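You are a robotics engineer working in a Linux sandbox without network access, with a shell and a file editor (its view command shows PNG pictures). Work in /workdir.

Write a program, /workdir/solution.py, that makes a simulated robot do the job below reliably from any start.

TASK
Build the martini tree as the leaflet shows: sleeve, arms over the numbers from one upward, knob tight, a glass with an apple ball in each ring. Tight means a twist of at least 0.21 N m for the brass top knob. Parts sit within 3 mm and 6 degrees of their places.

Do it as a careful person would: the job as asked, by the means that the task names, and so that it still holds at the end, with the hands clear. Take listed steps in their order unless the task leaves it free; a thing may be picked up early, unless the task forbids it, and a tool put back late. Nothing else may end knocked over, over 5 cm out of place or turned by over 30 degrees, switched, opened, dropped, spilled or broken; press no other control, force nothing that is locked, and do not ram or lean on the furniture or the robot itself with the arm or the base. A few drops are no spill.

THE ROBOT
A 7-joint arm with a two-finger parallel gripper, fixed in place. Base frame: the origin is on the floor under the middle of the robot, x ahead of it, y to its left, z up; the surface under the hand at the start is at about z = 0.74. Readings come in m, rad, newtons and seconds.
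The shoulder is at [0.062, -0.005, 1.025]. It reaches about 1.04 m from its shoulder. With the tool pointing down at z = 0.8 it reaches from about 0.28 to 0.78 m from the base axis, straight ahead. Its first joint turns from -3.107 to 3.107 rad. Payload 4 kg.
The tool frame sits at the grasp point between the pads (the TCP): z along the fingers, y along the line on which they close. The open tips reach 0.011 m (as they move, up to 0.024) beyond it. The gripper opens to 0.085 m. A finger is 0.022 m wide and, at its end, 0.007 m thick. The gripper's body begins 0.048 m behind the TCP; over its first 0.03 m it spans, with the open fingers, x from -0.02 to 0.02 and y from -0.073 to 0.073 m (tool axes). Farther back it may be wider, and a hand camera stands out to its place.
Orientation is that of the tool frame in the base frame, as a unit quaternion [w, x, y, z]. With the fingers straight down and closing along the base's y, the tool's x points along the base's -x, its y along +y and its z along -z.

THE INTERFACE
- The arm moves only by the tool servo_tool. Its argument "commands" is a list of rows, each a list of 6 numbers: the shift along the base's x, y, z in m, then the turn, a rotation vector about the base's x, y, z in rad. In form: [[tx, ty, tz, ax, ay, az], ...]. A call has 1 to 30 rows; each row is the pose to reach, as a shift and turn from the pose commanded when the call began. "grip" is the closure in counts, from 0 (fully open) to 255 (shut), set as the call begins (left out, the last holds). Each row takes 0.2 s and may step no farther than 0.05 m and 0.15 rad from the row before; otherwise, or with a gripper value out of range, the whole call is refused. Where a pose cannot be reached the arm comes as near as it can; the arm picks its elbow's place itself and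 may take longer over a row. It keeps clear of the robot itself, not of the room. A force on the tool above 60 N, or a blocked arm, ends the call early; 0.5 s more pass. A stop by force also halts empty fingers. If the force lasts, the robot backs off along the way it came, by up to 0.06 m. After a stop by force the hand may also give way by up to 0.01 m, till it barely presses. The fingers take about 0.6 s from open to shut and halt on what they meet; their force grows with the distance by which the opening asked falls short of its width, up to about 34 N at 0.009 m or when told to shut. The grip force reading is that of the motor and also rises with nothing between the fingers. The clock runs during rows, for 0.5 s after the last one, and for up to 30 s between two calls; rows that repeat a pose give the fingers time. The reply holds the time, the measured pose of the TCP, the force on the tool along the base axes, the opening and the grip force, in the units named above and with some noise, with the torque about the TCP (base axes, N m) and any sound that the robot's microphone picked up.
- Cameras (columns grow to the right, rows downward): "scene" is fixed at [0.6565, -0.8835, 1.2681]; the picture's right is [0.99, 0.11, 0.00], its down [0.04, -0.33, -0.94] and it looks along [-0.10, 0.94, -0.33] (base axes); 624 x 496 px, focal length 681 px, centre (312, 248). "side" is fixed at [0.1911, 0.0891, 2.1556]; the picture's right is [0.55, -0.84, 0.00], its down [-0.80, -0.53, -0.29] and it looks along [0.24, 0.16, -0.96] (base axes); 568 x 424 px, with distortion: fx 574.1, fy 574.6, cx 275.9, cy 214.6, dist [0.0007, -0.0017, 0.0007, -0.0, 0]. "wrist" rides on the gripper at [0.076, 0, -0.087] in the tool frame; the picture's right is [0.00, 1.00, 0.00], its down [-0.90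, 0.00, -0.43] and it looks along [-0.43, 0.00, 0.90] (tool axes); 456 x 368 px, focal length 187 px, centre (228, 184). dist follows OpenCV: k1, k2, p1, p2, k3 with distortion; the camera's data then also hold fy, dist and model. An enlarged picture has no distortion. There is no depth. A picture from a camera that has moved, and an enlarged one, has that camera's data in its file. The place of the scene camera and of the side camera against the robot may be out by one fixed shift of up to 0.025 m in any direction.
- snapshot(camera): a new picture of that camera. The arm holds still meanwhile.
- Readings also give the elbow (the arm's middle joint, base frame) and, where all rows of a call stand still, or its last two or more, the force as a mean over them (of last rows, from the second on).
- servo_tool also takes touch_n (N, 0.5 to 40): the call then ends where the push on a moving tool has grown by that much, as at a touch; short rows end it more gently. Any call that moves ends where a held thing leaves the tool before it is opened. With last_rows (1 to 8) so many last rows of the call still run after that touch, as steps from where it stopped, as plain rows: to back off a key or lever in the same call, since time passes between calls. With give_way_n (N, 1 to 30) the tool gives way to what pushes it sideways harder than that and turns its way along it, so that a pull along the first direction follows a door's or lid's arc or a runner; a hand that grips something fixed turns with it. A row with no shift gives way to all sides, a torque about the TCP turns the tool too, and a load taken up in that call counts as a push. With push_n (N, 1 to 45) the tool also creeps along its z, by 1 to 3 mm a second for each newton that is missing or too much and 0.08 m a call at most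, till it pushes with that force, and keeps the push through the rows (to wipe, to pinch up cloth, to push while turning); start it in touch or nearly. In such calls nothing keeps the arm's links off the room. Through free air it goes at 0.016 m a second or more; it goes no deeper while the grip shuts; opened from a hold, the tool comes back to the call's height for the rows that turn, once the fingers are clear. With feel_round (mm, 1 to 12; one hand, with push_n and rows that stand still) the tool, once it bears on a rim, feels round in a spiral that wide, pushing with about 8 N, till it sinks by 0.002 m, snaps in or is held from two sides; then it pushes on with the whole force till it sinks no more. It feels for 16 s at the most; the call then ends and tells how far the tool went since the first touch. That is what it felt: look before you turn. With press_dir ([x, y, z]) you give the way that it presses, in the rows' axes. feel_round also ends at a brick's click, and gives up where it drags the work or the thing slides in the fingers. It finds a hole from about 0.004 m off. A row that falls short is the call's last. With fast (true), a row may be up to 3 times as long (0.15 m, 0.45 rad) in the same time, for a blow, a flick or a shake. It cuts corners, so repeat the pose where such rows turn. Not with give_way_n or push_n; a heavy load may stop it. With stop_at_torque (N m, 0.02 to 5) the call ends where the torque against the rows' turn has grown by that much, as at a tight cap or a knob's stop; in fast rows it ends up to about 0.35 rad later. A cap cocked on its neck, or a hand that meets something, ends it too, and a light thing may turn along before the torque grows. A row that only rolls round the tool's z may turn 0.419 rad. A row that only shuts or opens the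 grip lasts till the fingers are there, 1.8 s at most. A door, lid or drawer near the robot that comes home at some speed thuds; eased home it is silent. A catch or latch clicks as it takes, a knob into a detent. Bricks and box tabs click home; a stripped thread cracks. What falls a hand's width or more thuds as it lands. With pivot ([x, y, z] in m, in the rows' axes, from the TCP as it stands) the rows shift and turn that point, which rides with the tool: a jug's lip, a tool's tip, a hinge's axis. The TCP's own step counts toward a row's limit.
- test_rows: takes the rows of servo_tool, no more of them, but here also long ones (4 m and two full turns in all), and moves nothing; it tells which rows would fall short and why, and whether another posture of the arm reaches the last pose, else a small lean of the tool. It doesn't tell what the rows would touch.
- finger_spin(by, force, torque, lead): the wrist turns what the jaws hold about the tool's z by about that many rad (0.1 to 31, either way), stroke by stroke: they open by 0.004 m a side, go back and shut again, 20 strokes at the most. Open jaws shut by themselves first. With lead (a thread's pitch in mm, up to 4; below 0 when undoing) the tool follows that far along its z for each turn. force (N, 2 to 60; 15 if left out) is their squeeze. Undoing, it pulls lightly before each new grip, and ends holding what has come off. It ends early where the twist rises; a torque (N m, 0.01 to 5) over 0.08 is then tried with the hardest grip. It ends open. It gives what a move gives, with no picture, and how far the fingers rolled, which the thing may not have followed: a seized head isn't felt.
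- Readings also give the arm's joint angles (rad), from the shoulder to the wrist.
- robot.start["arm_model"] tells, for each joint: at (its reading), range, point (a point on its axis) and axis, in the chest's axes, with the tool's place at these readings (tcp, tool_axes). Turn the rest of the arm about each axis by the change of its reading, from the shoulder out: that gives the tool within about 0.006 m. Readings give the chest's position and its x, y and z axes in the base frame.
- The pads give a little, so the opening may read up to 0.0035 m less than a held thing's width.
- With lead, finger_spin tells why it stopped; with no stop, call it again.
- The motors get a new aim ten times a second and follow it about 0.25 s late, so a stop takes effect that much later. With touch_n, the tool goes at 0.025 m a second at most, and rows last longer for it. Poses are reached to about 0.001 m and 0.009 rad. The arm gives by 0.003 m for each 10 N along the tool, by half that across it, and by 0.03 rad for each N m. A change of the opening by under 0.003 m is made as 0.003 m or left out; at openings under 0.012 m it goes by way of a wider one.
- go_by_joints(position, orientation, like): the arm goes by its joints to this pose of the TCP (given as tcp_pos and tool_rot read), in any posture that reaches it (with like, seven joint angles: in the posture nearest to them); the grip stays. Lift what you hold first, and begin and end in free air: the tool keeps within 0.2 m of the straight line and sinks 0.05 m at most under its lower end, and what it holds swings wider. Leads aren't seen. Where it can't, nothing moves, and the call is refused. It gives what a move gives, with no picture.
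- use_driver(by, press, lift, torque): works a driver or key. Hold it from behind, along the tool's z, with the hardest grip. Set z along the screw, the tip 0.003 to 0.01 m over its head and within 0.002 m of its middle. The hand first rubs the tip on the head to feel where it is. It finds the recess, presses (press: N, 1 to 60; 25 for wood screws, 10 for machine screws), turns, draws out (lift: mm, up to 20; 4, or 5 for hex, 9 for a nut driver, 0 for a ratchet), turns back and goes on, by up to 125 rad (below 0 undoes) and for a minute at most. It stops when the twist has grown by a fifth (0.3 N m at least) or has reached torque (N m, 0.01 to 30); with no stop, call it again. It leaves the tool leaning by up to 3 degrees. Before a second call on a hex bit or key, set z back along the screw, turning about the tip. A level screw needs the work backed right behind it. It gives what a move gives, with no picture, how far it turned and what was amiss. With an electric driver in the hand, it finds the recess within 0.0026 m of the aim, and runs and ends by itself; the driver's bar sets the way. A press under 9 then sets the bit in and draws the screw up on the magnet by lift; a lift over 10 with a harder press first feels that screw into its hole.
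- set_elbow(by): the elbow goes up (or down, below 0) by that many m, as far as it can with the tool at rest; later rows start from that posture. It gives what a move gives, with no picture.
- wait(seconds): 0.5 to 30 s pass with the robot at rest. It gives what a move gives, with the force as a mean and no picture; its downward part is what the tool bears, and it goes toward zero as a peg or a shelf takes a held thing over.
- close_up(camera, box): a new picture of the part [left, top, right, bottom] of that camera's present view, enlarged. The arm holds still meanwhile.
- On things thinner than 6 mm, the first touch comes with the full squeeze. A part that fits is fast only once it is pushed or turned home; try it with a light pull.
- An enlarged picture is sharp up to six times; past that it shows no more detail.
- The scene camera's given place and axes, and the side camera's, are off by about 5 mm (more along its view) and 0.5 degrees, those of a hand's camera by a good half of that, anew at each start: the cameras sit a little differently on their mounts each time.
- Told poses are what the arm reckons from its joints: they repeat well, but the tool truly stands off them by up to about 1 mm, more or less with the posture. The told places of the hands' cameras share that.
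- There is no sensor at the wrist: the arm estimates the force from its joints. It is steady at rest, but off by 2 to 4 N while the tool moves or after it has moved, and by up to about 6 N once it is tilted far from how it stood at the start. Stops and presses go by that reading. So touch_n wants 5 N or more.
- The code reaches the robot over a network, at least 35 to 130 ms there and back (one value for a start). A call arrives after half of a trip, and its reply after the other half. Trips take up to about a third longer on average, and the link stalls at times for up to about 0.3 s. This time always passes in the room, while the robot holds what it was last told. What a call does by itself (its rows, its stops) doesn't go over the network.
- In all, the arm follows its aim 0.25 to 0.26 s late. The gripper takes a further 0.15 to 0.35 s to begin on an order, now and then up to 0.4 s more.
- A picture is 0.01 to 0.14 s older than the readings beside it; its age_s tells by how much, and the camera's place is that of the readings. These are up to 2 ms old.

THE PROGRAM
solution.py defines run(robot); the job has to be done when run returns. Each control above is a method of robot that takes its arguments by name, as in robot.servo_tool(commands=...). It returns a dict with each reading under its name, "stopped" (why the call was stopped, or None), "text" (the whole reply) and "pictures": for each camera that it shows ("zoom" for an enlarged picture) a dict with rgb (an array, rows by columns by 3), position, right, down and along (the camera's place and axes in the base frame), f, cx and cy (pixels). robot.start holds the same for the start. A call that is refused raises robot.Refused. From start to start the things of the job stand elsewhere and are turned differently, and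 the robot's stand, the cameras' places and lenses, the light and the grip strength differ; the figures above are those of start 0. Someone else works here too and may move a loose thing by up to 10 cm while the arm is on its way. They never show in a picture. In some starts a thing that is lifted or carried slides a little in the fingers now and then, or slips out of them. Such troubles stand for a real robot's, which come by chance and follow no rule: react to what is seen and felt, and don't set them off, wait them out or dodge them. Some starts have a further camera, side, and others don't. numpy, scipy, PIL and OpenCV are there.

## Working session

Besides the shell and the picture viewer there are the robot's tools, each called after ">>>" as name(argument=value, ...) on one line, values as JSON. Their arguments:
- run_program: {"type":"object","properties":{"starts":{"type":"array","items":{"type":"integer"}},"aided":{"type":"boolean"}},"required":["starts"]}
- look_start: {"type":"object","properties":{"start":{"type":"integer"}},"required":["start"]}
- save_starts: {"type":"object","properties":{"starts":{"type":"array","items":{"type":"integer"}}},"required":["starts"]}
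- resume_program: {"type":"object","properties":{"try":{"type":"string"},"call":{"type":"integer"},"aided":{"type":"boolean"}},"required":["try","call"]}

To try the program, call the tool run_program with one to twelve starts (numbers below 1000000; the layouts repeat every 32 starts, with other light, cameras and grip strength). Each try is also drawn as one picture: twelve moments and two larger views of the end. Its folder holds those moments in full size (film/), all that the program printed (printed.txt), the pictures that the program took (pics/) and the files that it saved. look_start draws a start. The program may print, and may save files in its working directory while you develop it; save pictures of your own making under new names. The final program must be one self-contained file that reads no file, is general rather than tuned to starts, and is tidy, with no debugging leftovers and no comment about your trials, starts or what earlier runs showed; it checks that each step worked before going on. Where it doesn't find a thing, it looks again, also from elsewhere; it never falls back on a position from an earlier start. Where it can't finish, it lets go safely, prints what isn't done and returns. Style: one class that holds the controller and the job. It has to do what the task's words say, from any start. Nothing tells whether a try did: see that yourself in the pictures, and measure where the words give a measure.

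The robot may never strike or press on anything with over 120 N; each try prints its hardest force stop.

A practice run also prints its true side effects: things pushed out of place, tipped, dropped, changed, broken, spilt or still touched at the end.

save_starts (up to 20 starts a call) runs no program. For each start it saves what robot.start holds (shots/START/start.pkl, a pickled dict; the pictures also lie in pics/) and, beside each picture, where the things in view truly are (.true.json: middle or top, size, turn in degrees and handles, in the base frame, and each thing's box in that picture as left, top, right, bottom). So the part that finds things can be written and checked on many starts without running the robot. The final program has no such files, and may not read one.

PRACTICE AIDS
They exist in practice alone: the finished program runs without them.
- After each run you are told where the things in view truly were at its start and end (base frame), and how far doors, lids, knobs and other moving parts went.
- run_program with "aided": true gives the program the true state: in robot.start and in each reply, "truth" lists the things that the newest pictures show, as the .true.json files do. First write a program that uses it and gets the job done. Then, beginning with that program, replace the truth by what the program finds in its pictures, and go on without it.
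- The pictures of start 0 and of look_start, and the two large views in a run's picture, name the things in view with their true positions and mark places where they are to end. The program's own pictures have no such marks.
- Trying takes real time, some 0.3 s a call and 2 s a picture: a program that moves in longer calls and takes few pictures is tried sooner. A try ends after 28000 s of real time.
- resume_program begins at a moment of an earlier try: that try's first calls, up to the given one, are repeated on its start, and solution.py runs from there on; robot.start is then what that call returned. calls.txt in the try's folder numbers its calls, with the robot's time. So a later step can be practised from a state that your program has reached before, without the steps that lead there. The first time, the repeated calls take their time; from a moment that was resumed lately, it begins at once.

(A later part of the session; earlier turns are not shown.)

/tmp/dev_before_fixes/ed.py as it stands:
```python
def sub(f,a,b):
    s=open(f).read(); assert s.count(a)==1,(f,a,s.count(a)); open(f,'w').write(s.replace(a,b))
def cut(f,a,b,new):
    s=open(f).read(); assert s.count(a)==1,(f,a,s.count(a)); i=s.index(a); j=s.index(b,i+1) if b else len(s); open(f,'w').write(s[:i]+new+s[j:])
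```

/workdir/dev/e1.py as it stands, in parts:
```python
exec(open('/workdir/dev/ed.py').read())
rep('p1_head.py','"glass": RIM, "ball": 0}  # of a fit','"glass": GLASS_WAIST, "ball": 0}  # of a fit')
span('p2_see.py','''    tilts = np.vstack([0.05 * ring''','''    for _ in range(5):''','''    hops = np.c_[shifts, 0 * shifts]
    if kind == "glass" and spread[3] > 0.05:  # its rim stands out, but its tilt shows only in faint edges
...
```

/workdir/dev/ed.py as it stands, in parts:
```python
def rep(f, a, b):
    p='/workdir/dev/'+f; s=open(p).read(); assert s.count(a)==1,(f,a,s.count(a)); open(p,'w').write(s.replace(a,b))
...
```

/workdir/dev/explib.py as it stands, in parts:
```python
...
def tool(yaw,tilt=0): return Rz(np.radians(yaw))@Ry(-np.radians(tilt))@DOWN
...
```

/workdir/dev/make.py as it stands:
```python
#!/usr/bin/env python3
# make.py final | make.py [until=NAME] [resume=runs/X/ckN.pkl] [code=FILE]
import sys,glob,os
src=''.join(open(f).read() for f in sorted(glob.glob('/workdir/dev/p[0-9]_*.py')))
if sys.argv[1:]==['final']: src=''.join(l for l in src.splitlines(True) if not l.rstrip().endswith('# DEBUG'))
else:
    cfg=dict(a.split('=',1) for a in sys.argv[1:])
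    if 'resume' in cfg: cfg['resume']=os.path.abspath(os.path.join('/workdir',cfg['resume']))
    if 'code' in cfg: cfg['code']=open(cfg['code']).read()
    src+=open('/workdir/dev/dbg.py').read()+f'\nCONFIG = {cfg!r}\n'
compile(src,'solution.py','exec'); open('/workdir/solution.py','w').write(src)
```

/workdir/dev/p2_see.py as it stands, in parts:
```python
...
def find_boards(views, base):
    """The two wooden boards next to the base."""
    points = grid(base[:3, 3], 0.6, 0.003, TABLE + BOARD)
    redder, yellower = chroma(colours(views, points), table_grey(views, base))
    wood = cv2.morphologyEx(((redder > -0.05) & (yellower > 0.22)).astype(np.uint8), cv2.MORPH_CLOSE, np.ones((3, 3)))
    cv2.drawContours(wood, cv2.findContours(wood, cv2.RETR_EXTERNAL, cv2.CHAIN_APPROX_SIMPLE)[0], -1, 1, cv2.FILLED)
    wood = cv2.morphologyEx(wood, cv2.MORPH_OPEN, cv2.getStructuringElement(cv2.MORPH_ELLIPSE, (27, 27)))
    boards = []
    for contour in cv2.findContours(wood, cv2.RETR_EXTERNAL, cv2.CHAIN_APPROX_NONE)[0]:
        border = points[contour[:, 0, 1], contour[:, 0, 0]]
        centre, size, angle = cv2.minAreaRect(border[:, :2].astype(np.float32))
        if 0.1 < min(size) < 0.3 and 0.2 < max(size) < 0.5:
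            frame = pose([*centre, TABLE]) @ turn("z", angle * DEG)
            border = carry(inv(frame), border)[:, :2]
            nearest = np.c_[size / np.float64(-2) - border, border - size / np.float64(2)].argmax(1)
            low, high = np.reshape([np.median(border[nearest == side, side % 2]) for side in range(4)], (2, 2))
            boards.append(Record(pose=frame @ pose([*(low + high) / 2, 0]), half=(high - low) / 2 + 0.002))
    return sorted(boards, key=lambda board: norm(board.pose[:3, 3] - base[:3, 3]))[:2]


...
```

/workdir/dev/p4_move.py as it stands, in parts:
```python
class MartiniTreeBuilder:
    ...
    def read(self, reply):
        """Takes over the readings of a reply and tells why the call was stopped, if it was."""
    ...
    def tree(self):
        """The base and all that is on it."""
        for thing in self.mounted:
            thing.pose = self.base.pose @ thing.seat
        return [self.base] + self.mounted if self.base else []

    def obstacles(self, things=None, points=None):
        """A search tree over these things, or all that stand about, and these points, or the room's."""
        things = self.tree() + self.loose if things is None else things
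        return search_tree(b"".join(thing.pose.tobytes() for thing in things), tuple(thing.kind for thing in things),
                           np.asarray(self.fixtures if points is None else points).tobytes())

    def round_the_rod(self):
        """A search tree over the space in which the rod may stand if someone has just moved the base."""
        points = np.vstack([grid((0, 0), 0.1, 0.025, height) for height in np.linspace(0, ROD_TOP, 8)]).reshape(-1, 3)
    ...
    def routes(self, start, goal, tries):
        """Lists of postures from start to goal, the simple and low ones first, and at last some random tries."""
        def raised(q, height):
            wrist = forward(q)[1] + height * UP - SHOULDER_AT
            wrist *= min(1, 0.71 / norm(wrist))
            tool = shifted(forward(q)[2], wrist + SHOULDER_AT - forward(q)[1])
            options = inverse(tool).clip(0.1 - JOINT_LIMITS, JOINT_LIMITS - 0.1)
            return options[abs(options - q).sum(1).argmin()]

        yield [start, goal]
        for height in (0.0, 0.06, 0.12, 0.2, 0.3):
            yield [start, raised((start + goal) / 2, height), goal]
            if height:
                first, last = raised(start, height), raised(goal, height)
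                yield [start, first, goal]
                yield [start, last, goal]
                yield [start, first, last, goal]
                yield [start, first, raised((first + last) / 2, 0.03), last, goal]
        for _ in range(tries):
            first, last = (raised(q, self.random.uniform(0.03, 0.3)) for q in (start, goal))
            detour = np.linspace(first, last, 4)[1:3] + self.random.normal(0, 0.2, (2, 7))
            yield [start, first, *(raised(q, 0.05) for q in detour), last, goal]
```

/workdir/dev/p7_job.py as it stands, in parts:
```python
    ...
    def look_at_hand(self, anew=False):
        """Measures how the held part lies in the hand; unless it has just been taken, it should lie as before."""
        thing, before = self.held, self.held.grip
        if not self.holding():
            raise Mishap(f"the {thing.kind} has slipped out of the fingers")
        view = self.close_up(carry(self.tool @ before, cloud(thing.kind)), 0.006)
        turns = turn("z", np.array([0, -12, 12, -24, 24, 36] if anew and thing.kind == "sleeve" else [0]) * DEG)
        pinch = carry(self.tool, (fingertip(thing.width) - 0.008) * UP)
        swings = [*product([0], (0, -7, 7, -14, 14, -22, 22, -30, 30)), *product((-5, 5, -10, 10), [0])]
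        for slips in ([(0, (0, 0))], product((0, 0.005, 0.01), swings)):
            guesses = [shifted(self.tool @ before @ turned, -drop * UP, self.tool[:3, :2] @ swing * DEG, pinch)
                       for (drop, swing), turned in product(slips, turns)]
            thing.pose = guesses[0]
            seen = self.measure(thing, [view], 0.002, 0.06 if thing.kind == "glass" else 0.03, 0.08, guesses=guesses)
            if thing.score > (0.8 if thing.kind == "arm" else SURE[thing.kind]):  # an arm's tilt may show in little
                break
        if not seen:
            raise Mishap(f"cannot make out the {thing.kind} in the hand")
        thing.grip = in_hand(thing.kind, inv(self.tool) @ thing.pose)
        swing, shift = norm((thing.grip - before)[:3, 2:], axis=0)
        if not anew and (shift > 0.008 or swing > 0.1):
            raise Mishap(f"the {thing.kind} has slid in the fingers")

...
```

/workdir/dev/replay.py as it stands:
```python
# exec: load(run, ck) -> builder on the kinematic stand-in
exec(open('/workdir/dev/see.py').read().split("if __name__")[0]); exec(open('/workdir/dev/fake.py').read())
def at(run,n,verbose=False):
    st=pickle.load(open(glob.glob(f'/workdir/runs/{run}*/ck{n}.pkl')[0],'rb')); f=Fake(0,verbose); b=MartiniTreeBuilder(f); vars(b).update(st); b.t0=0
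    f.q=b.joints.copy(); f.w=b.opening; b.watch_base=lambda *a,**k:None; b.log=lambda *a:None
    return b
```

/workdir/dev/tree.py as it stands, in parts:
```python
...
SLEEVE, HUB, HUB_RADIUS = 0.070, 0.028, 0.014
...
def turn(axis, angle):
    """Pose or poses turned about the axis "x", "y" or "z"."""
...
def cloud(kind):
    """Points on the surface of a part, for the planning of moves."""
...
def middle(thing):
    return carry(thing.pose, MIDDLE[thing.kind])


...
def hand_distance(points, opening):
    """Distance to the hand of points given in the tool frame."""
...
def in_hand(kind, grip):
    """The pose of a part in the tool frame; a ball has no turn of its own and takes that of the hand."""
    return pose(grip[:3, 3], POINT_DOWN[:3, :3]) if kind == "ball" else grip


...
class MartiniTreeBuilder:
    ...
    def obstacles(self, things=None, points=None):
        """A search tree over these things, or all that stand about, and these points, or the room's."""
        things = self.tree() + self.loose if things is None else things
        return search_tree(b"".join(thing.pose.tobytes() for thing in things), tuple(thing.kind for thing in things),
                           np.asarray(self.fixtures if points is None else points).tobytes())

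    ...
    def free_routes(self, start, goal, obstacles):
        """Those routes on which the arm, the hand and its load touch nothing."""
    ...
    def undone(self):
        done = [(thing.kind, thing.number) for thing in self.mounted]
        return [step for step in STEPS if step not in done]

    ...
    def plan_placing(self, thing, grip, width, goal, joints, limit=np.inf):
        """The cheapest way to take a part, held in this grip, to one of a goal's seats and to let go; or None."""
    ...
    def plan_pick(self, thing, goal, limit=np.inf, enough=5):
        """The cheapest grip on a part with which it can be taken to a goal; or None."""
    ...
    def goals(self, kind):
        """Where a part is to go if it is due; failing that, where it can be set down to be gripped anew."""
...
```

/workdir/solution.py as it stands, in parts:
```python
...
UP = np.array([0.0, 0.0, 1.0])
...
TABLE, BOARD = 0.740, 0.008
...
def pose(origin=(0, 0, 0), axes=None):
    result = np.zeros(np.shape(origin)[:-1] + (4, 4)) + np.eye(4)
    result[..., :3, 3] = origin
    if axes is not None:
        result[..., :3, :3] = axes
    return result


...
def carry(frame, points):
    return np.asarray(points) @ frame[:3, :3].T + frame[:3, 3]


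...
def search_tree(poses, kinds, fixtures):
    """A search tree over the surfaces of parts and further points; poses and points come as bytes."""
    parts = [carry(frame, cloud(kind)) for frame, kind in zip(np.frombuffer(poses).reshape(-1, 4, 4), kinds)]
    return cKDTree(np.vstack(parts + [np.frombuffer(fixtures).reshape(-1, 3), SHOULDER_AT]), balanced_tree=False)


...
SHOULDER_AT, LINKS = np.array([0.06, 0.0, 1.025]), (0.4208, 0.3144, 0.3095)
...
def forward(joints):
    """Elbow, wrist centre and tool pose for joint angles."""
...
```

```bash
cd /workdir; export OMP_NUM_THREADS=1; cp solution.py dev/sol_044.py; mkdir -p dev/bak044; cp dev/p[0-9]_*.py dev/bak044/; cat dev/ed.py; cat > /tmp/e30.py <<'E'
exec(open('/workdir/dev/ed.py').read())
rep('p4_move.py','''        def raised(q, height):
            wrist = forward(q)[1] + height * UP - SHOULDER_AT
''','''        def raised(q, height, aside=(0, 0)):
            wrist = forward(q)[1] + (*aside, height) - SHOULDER_AT
''')
rep('p4_move.py','''        for _ in range(tries):
            first, last = (raised(q, self.random.uniform(0.03, 0.3)) for q in (start, goal))
''','''        for spread in np.resize((0, 0.06), tries):
            first, last = (raised(q, self.random.uniform(0.03, 0.3), self.random.normal(0, spread, 2))
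                           for q in (start, goal))
''')
rep('p4_move.py','''        things = self.tree() + self.loose if things is None else things
        return search_tree(b"".join(thing.pose.tobytes() for thing in things), tuple(thing.kind for thing in things),
                           np.asarray(self.fixtures if points is None else points).tobytes())
''','''        things = self.tree() + self.loose if things is None else things
        if points is None:
            points = np.vstack([self.fixtures] + [board.corners for board in self.boards])
        return search_tree(b"".join(thing.pose.tobytes() for thing in things), tuple(thing.kind for thing in things),
                           np.asarray(points).tobytes())
''')
rep('p2_see.py','''            boards.append(Record(pose=frame @ pose([*(low + high) / 2, 0]), half=(high - low) / 2 + 0.002))
''','''            tips = carry(frame, list(product(*zip(low, high), [BOARD])))
            boards.append(Record(pose=frame @ pose([*(low + high) / 2, 0]), half=(high - low) / 2 + 0.002, corners=tips))
''')
E
python /tmp/e30.py; grep -n "def best_fit" -A40 dev/p2_see.py; grep -n "^def fit" -A50 dev/p2_see.py
```

```text
def rep(f, a, b):
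    p='/workdir/dev/'+f; s=open(p).read(); assert s.count(a)==1,(f,a,s.count(a)); open(p,'w').write(s.replace(a,b))
def span(f, a, b, new):
    p='/workdir/dev/'+f; s=open(p).read(); assert s.count(a)==1,(f,a,s.count(a)); i=s.index(a); j=s.index(b,i+1) if b else len(s); open(p,'w').write(s[:i]+new+s[j:])
132:def best_fit(kind, expected, views, spread, reach, others):
133-    """The best fit near any of the expected poses, of which the first is the most likely.
134-
135-    As a fit can catch on the wrong one of two close edges, it is tried in several ways and from several places.
136-    """
137-    def merit(found):
138-        return found.score - 0.004 * ((found.change / spread) ** 2).sum() - 0.08 * (found.expected is not first)
139-
140-    first, *further = expected
141-    narrow, wide = (spread, (0.001, 0.0007)), (spread, np.geomspace(reach, 0.001, 5))
142-    untilted = np.minimum(spread, (1, 1, 1, 0.001, 0.001, 1)), wide[1]
143-    ways = [(first, [narrow]), (first, [untilted, narrow])] + [(frame, [wide, narrow]) for frame in (first, *further)]
144-    best = max((fit(kind, frame, views, stages, others) for frame, stages in ways), key=merit)
145-    ring = heading(np.arange(6) * 60 * DEG)
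146-    shifts = np.vstack([0.0016 * ring, 0.003 * UP, -0.003 * UP]) @ views[0].camera[:3, :3].T
147-    hops = np.c_[shifts, 0 * shifts]
148-    if kind == "glass" and spread[3] > 0.05:  # its rim stands out, but its tilt shows only in faint edges
149-        tilts = np.vstack([0.05 * ring, 0.12 * ring]) @ first[:3, :3].T
150-        hops = np.r_[hops, np.c_[np.cross((RIM - GLASS_WAIST) * first[:3, 2], tilts), tilts]]
151-    for _ in range(5):
152-        rivals = [fit(kind, best.expected, views, [narrow], others, best.change + hop) for hop in hops]
153-        before, best = best, max([best] + rivals, key=merit)
154-        if merit(best) < merit(before) + 0.01:
155-            break
156-    return best
157-
158-
159-def resting_poses(kind, ways):
160-    """The poses of a part that lies on level ground in one of these ways, with its middle over the origin."""
161-    poses = []
162-    for roll, pitch, count in ways:
163-        lying = turn("y", pitch * DEG) @ turn("x", roll * DEG) @ pose(-np.array(MIDDLE[kind]))
164-        lying[2, 3] -= carry(lying, cloud(kind))[:, 2].min()
165-        poses.extend(turn("z", 2 * np.pi * np.arange(count) / count) @ lying)
166-    return np.array(poses)
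167-
168-
169-def scan(kind, rests, spots, views):
170-    """For each spot on the ground and each resting pose, how well the part would suit the views there."""
171-    scores, counts = np.zeros((len(spots), len(rests)), np.float32), np.full((len(spots), 1), 0.3, np.float32)
172-    size = 0.042 if kind in ("glass", "sleeve") else 0.07  # within a patch all spots share one perspective
119:def fit(kind, expected, views, stages, others, start=np.zeros(6)):
120-    """Lays a part's outline on the views, in stages that each give the spread of shift and turn, and the reaches."""
121-    def frame_of(unknowns):
122-        return shifted(expected, unknowns[:3], unknowns[3:], carry(expected, PIVOT[kind] * UP))
123-
124-    play = 0.0004 * any(norm(view.tool - views[0].tool) > 0.05 for view in views)
125-    spread, reaches = stages[-1]
126-    for spread, reaches in [*stages, (spread, (min(reaches) + 2 * play, min(reaches), 0.0005))]:
127-        sights = [(view, visible_outline(view, kind, frame_of(start), others), frame_of, play) for view in views]
128-        start, score = adjust(sights, np.array(spread), reaches, start)
129-    return Record(pose=frame_of(start), score=score, expected=expected, change=start)
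130-
131-
132-def best_fit(kind, expected, views, spread, reach, others):
133-    """The best fit near any of the expected poses, of which the first is the most likely.
134-
135-    As a fit can catch on the wrong one of two close edges, it is tried in several ways and from several places.
136-    """
137-    def merit(found):
138-        return found.score - 0.004 * ((found.change / spread) ** 2).sum() - 0.08 * (found.expected is not first)
139-
140-    first, *further = expected
141-    narrow, wide = (spread, (0.001, 0.0007)), (spread, np.geomspace(reach, 0.001, 5))
142-    untilted = np.minimum(spread, (1, 1, 1, 0.001, 0.001, 1)), wide[1]
143-    ways = [(first, [narrow]), (first, [untilted, narrow])] + [(frame, [wide, narrow]) for frame in (first, *further)]
144-    best = max((fit(kind, frame, views, stages, others) for frame, stages in ways), key=merit)
145-    ring = heading(np.arange(6) * 60 * DEG)
146-    shifts = np.vstack([0.0016 * ring, 0.003 * UP, -0.003 * UP]) @ views[0].camera[:3, :3].T
147-    hops = np.c_[shifts, 0 * shifts]
148-    if kind == "glass" and spread[3] > 0.05:  # its rim stands out, but its tilt shows only in faint edges
149-        tilts = np.vstack([0.05 * ring, 0.12 * ring]) @ first[:3, :3].T
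150-        hops = np.r_[hops, np.c_[np.cross((RIM - GLASS_WAIST) * first[:3, 2], tilts), tilts]]
151-    for _ in range(5):
152-        rivals = [fit(kind, best.expected, views, [narrow], others, best.change + hop) for hop in hops]
153-        before, best = best, max([best] + rivals, key=merit)
154-        if merit(best) < merit(before) + 0.01:
155-            break
156-    return best
157-
158-
159-def resting_poses(kind, ways):
160-    """The poses of a part that lies on level ground in one of these ways, with its middle over the origin."""
161-    poses = []
162-    for roll, pitch, count in ways:
163-        lying = turn("y", pitch * DEG) @ turn("x", roll * DEG) @ pose(-np.array(MIDDLE[kind]))
164-        lying[2, 3] -= carry(lying, cloud(kind))[:, 2].min()
165-        poses.extend(turn("z", 2 * np.pi * np.arange(count) / count) @ lying)
166-    return np.array(poses)
167-
168-
169-def scan(kind, rests, spots, views):
```

```bash
cd /workdir; export OMP_NUM_THREADS=1; cat > /tmp/e31.py <<'E'
exec(open('/workdir/dev/ed.py').read())
rep('p7_job.py','''        thing.grip = in_hand(thing.kind, inv(self.tool) @ thing.pose)
        swing, shift''','''        if thing.kind == "sleeve" and abs((inv(before) @ self.eye_in_hand)[2, 3] - SLEEVE / 2) < 0.05:
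            spin = inv(self.tool @ before) @ thing.pose  # with its bore out of sight, no turn of it can be seen
            thing.pose = thing.pose @ turn("z", -np.arctan2(spin[1, 0], spin[0, 0]))
        thing.grip = in_hand(thing.kind, inv(self.tool) @ thing.pose)
        swing, shift''')
rep('p2_see.py','''            tips = carry(frame, list(product(*zip(low, high), [BOARD])))
            boards.append(Record(pose=frame @ pose([*(low + high) / 2, 0]), half=(high - low) / 2 + 0.002, corners=tips))
''','''            boards.append(Record(pose=frame @ pose([*(low + high) / 2, 0]), half=(high - low) / 2 + 0.002,
                                 corners=carry(frame, list(product(*zip(low, high), [BOARD])))))
''')
E
python /tmp/e31.py; python dev/make.py; cat > dev/t_a.py <<'E'
exec(open('/workdir/dev/replay.py').read())
np.set_printoptions(precision=3,suppress=True,linewidth=200)
def at2(*a):
    b=at(*a)
    for bd in b.boards: bd.corners=carry(bd.pose, list(product(*zip(-bd.half+.002,bd.half-.002),[BOARD])))
    return b
b=at2('044_start72',203)
th=b.held
goal=next(b.goals('arm'))
p=b.plan_placing(th,th.grip,th.width,goal,b.joints)
import time
for k in range(4):
    t=time.time(); r=next(b.free_routes(b.joints,p.joints[0],b.obstacles()),None)
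    print(None if r is None else forward(r)[2][:,:3,3], time.time()-t)
load=carry(b.tool@th.grip,cloud('arm')); d,i=b.obstacles().query(load); print(load[d.argmin()], b.obstacles().data[i[d.argmin()]])
b=at2('044_start69',149); print((inv(b.held.grip)@b.eye_in_hand)[:3,3])
for ck in (587,708,797,885,977):
    b=at2('044_start48',ck)
    ball=min(b.loose,key=lambda t:norm(middle(t)-(0.3,-0.408,0.75)))
    p=b.plan_pick(ball,b.goal('ball',b.undone()[0][1]))
    cs=np.vstack([bd.corners for bd in b.boards])
    print(ck,p and (p.cost,p.path[-1][:3,3],p.path[-1][:3,1],hand_distance(carry(inv(p.path[-1]),cs),0.03).min()), cs[norm(cs-middle(ball),axis=1).argmin()])
E
python dev/t_a.py
```

```text
[[0.403 0.681 0.856]
 [0.331 0.642 1.042]
 [0.334 0.726 1.292]
 [0.43  0.52  0.98 ]
 [0.442 0.403 1.24 ]
 [0.431 0.36  1.032]] 0.43342161178588867
[[0.403 0.681 0.856]
 [0.333 0.605 1.12 ]
 [0.446 0.39  1.366]
 [0.512 0.398 1.205]
 [0.395 0.37  1.227]
 [0.431 0.36  1.032]] 0.2890617847442627
[[0.403 0.681 0.856]
 [0.348 0.641 1.04 ]
 [0.397 0.51  1.102]
 [0.52  0.562 1.278]
 [0.408 0.39  1.141]
 [0.431 0.36  1.032]] 0.43209171295166016
[[0.403 0.681 0.856]
 [0.323 0.606 1.119]
 [0.619 0.288 1.396]
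 [0.245 0.465 1.183]
 [0.443 0.288 1.167]
 [0.431 0.36  1.032]] 0.4180150032043457
[0.498 0.71  0.825] [0.508 0.701 0.825]
[ 0.127 -0.     0.064]
587 (np.float64(5.4017566377024835), array([ 0.298, -0.4  ,  0.77 ]), array([-0.96 , -0.281,  0.016]), np.float64(0.00691664345406192)) [ 0.319 -0.418  0.748]
708 None [ 0.319 -0.418  0.748]
797 (np.float64(8.239130541137925), array([ 0.314, -0.405,  0.767]), array([-0.314,  0.941,  0.125]), np.float64(0.003484021458982866)) [ 0.319 -0.418  0.748]
885 (np.float64(5.11347153792144), array([ 0.307, -0.402,  0.77 ]), array([-0.55 ,  0.834, -0.033]), np.float64(0.003051704958256473)) [ 0.319 -0.418  0.748]
977 (np.float64(7.195347728225657), array([ 0.299, -0.398,  0.77 ]), array([ 0.947,  0.3  , -0.116]), np.float64(0.008214080729453918)) [ 0.319 -0.418  0.748]
```

```bash
cd /workdir; export OMP_NUM_THREADS=1; cat > /tmp/e32.py <<'E'
exec(open('/workdir/dev/ed.py').read())
rep('p2_see.py','''            boards.append(Record(pose=frame @ pose([*(low + high) / 2, 0]), half=(high - low) / 2 + 0.002,
                                 corners=carry(frame, list(product(*zip(low, high), [BOARD])))))
''','''            boards.append(Record(pose=frame @ pose([*(low + high) / 2, 0]), half=(high - low) / 2 + 0.002))
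''')
rep('p4_move.py','''        if points is None:
            points = np.vstack([self.fixtures] + [board.corners for board in self.boards])
''','''        if points is None:  # a board's corner can reach under a finger whose own corners are all clear
            tips = [carry(board.pose, [*product(*zip(-board.half, board.half), [BOARD])]) for board in self.boards]
            points = np.vstack([self.fixtures, *tips])
''')
E
python /tmp/e32.py; python dev/make.py; sed -i 's/-bd.half+.002,bd.half-.002/-bd.half,bd.half/' dev/t_a.py; python dev/t_a.py | tail -5; dev/lg 044_start62 300 322 170; echo; dev/lg 044_start73 336 353 170; echo;  dev/lg 044_start62 575 600 170
```

```text
587 (np.float64(5.130218675070027), array([ 0.298, -0.4  ,  0.77 ]), array([-0.96 , -0.281,  0.016]), np.float64(0.007999149103297087)) [ 0.316 -0.42   0.748]
708 None [ 0.316 -0.42   0.748]
797 None [ 0.316 -0.42   0.748]
885 (np.float64(5.386836922342126), array([ 0.311, -0.403,  0.769]), array([ 0.315, -0.948,  0.037]), np.float64(0.004723248505183696)) [ 0.316 -0.42   0.748]
977 (np.float64(6.9013401603092115), array([ 0.299, -0.398,  0.77 ]), array([ 0.947,  0.3  , -0.116]), np.float64(0.009535434253625958)) [ 0.316 -0.42   0.748]
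 300 449.8 sv [ 3.3 -67. -0.4 -5.5 -5.4 -14.5] {} -> p[ 546. -176.3 1034.8] F[ 1. -0.8 0.1] w27.5/37
 301 452.9 SEE 56 arm(held) 0.74 d[0.3 0.1 0.2] r[-0.1 -0.3 -0.4] at[ 546.9 -182.7 996. ] tilt 0.4
 301 452.9 SEE 57 arm(held) 0.74 d[0.3 0.1 0.2] r[-0.1 -0.3 -0.4] at[ 546.9 -182.7 996. ] tilt 0.4
 302 452.9 sv [ -0.1 -0.3 -32.4 3.4 4.9 5.3] {'touch_n': 6} -> p[ 545.8 -177.6 1002.6] F[ 0.8 -1.3 1.6] w27.5/37
 303 457.1 SEE 58 arm(held) 0.79 d[-0.1 0.1 -0.3] r[-0.2 0.4 0.3] at[ 546.6 -183.8 963.4] tilt 0.6
 303 457.1 SEE 59 arm(held) 0.79 d[-0.1 0.1 -0.3] r[-0.2 0.4 0.3] at[ 546.6 -183.8 963.4] tilt 0.6
 304 457.1 sv [ 0. -0. -18.5 4.8 -6.5 -5.1] {'touch_n': 5} -> p[ 546. -177. 984.2] F[ 0.7 -1.3 1.8] w27.5/37
 305 461.8 sv [ 0. -0. -10. 1. 0.5 -1.3] {'touch_n': 10} -> p[ 545.9 -176.8 974.7] F[-0.3 -1. 3.3] w27.5/37
 306 462.9 sv [0. 0. 0. 0. 0. 0.] {'grip': 138} -> p[ 545.9 -176.8 974.6] F[ 0.2 -1.2 2.5] w38.7/0
 307 463.9 sv [-0.7 28.3 64.4 -0.4 2.2 -0.7] {} -> p[ 545.4 -148.7 1039. ] F[ 0.9 -3.2 -1.3] w38.7/0
 308 465.8 SEE 60 arm 0.76 d[-0.2 0.6 0.2] r[0. 0. 0.2] at[ 546.7 -182.4 936.3] tilt 0.0
 308 465.8 CHECKPOINT ck308 STEP knob 0 
 308 465.8 PICK knob at [433.9 -40. 765.8] cost 0.7 lean -0 
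 313 480.4 sv [0. 0. 0. 0. 0. 0.] {'grip': 132} -> p[434.3 -39.5 866.1] F[ 0.1 -0.6 1.3] w41.6/0
 316 481.7 SEE 61 knob 0.74 d[ 0.2 -0.3 -0.9] r[-0.7 -0.1 0.1] at[434.1 -40.4 746.8] tilt 0.3
 317 481.7 sv [ 0.3 -0. -55.9 -9.6 -3.5 2.1] {'touch_n': 8} -> p[434.6 -39.6 810. ] F[1.5 0. 1.5] w41.6/0
 319 485.0 SEE 62 knob 0.00 NOT THERE d[0. 0. 0.] r[0. 0. 0.] at[434.1 -40.4 746.8] tilt 0.3
 319 485.0 MISHAP the knob is not where it was
 321 486.5 sv [-0.6 0.1 55.7 8.4 3.3 -3.2] {'touch_n': 20} -> p[434. -38.9 865.9] F[ 0.4 0.2 -0.9] w41.6/0
 321 489.5 CHECKPOINT ck321 STEP knob 0 

 336 525.9 sv [0. 0. 0. 0. 0. 0.] {'grip': 138} -> p[425.5 443.7 974.5] F[-0.1 0.2 -0.3] w39.3/0
 337 527.1 sv [-25.9 11.5 64.8 0.5 2. 1.5] {} -> p[ 399.8 455.3 1040. ] F[ 0. 0.1 -0.3] w39.3/0
 338 529.1 SEE 54 arm 0.92 d[-0.3 0. -1.7] r[0.1 0.6 1.2] at[429.3 442.7 933.9] tilt 0.5
 338 529.1 CHECKPOINT ck338 STEP knob 0 
 338 529.1 PICK knob at [225.3 432.1 764. ] cost 0.3 lean -0 
 345 537.1 sv [0. 0. 0. 0. 0. 0.] {'grip': 132} -> p[228.3 432.1 865.5] F[0.6 0.1 0. ] w42.0/0
 348 538.5 SEE 55 knob 0.68 d[-1.2 -0.9 0.4] r[ 0. -0.2 -0.1] at[224. 431.4 746.4] tilt 0.9
 349 538.5 sv [ -1. -0.7 -55. 0.9 -0.6 0.7] {'touch_n': 8} -> p[227.4 431.5 809.7] F[ 1.1 -0.2 0. ] w42.0/0
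 351 542.1 SEE 56 knob 0.02 NOT THERE d[0. 0. 0.] r[0. 0. 0.] at[224. 431.4 746.4] tilt 0.9
 351 542.1 MISHAP the knob is not where it was
 353 543.7 sv [ 0.9 0.5 54.8 -2.5 -0.3 -0.5] {'touch_n': 20} -> p[228.3 431.8 864.9] F[ 0.6 0.3 -1.6] w42.0/0
 353 546.7 CHECKPOINT ck353 STEP knob 0 

 579 1019.0 SEE 114 glass(held) 0.74 d[ 1.2 -1.7 1.2] r[-0.3 -0. 0. ] at[641.8 -24.1 941.2] tilt 0.2
 580 1019.0 SEE 115 arm 0.80 d[-0.1 0.1 0. ] r[-0. -0. -0.4] at[ 546.6 -182.8 907.4] tilt 0.2
 581 1019.0 sv [ -27.4 -107.8 -1. 4.2 -0.3 -3. ] {'touch_n': 8} -> p[ 615.9 -119.2 1032. ] F[ 1.2 -2.2 2.5] w55.7/22
 582 1025.5 sv [ 0.1 0.2 -21.1 1.1 -0.1 1.6] {'touch_n': 6} -> p[ 616.7 -118.1 1010.1] F[ 1.8 -4.8 3.3] w55.7/22
 583 1027.1 sv [ -0.2 -0.1 -18.8 1.1 -0.1 1.6] {'touch_n': 5} -> p[ 616.5 -118.7 991.7] F[ 2.8 -4.4 1.1] w55.7/22
 584 1029.2 sv [ -0.1 0.1 -46. -0.8 1.7 -0.8] {'touch_n': 5} -> p[ 615.7 -118.4 945.6] F[ 1.1 -4.3 4.2] w55.7/22
 585 1031.8 SEE 116 glass(held) 0.75 d[ 0. -0.1 0.1] r[ 0.1 -0.2 -0. ] at[ 614.1 -131.3 854.2] tilt 0.2
 586 1031.8 sv [ 0.3 0.2 -12.1 -2.2 3.7 -0.4] {'touch_n': 5} -> p[ 616.2 -118.4 933.3] F[ 1.7 -6.6 3.6] w55.7/22
 587 1034.1 sv [0. 0. 0. 0. 0. 0.] {'grip': 51} -> p[ 616.2 -118.3 933.5] F[ 1.6 -6.6 3.9] w68.4/0
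 588 1035.2 sv [14.1 58.9 34.6 1.5 -0.1 1.4] {} -> p[630.5 -59.8 968.7] F[ 0.9 -5.6 1.3] w68.4/0
 589 1037.2 SEE 117 glass 0.68 d[-0.4 0.2 -0.7] r[-0. 0.2 0. ] at[ 613.9 -131.3 841.5] tilt 0.2
 589 1037.2 CHECKPOINT ck589 STEP glass 4 
 589 1037.2 MISHAP found no glass that can be gripped
 591 1038.9 sv [-0. 0.2 -0. 0. 0. 0. ] {'touch_n': 20} -> p[630.5 -59.8 968.6] F[ 1. -5.7 1.4] w68.4/0
 591 1039.9 CHECKPOINT ck591 STEP glass 4 
```

```bash
cd /workdir; export OMP_NUM_THREADS=1; python dev/see.py 044_start62 61 62; cp dev/t.png dev/t2.png;  python dev/see.py 044_start73 55 56; python - <<'E'
import cv2,numpy as np
a=cv2.imread('/workdir/dev/t2.png');b=cv2.imread('/workdir/dev/t.png'); cv2.imwrite('/workdir/dev/t.png',np.vstack([a,b]))
E
grep -h STOCK runs/044_start62*/log.txt runs/044_start73*/log.txt | cut -c1-700
```

```text
 110  121.7 STOCK 17 a0.87[394.  62. 756.]<0 a0.85[456.  62. 756.]<0 a0.85[292.  37. 754.]<15 a0.84[518.  62. 756.]<0 a0.82[597.  55. 756.]<0 s0.86[590. -58. 783.]<0 g0.78[ 470. -444.  798.]<0 g0.73[ 468. -534.  798.]<0 g0.65[ 560. -604.  790.]<0 g0.60[ 671. -593.  790.]<0 g0.59[ 595. -345.  764.]<84 b0.87[ 313. -429.  759.]<6 b0.85[ 354. -543.  758.]<6 b0.84[ 311. -484.  759.]<5 b0.82[ 379. -461.  761.]<7 b0.80[ 297. -558.  758.]<2 k0.81[434. -40. 766.]<0
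 399  563.2 STOCK 11 g0.72[ 470. -444.  798.]<0 g0.70[ 468. -534.  798.]<1 g0.64[ 560. -604.  790.]<0 g0.52[ 594. -345.  764.]<82 g0.50[ 941. -255.  766.]<88 b0.85[ 311. -485.  759.]<4 b0.83[ 354. -543.  759.]<6 b0.81[ 313. -430.  759.]<7 b0.80[ 379. -461.  762.]<6 b0.80[ 296. -558.  759.]<4 k0.84[427.  24. 766.]<1
 667 1125.2 STOCK 6 g0.51[ 671. -593.  790.]<0 b0.86[ 311. -485.  759.]<3 b0.82[ 354. -543.  759.]<4 b0.81[ 313. -429.  759.]<2 b0.79[ 296. -558.  758.]<6 b0.77[ 379. -461.  762.]<12
 114  124.8 STOCK 17 a0.88[163. 538. 755.]<0 a0.87[120. 494. 755.]<0 a0.86[207. 582. 755.]<0 a0.79[252. 626. 755.]<0 a0.76[355. 701. 751.]<5 s0.82[309. 535. 782.]<0 g0.73[541. 192. 797.]<0 g0.72[599. 255. 797.]<0 g0.63[694. 293. 798.]<0 g0.59[791. 165. 763.]<82 g0.58[701.  90. 760.]<85 b0.81[620. 161. 758.]<14 b0.79[591. 133. 755.]<4 b0.79[484. 145. 757.]<8 b0.73[613.  81. 754.]<1 b0.54[551.   5. 752.]<2 k0.83[225. 432. 764.]<1
 428  624.3 STOCK 11 g0.67[541. 192. 796.]<1 g0.63[598. 255. 796.]<0 g0.61[701.  90. 759.]<83 g0.58[791. 165. 761.]<82 g0.58[694. 294. 797.]<0 b0.77[612.  81. 754.]<6 b0.75[483. 146. 756.]<1 b0.73[620. 162. 755.]<1 b0.72[591. 134. 756.]<4 b0.59[551.   7. 748.]<11 k0.81[212. 487. 765.]<2
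```

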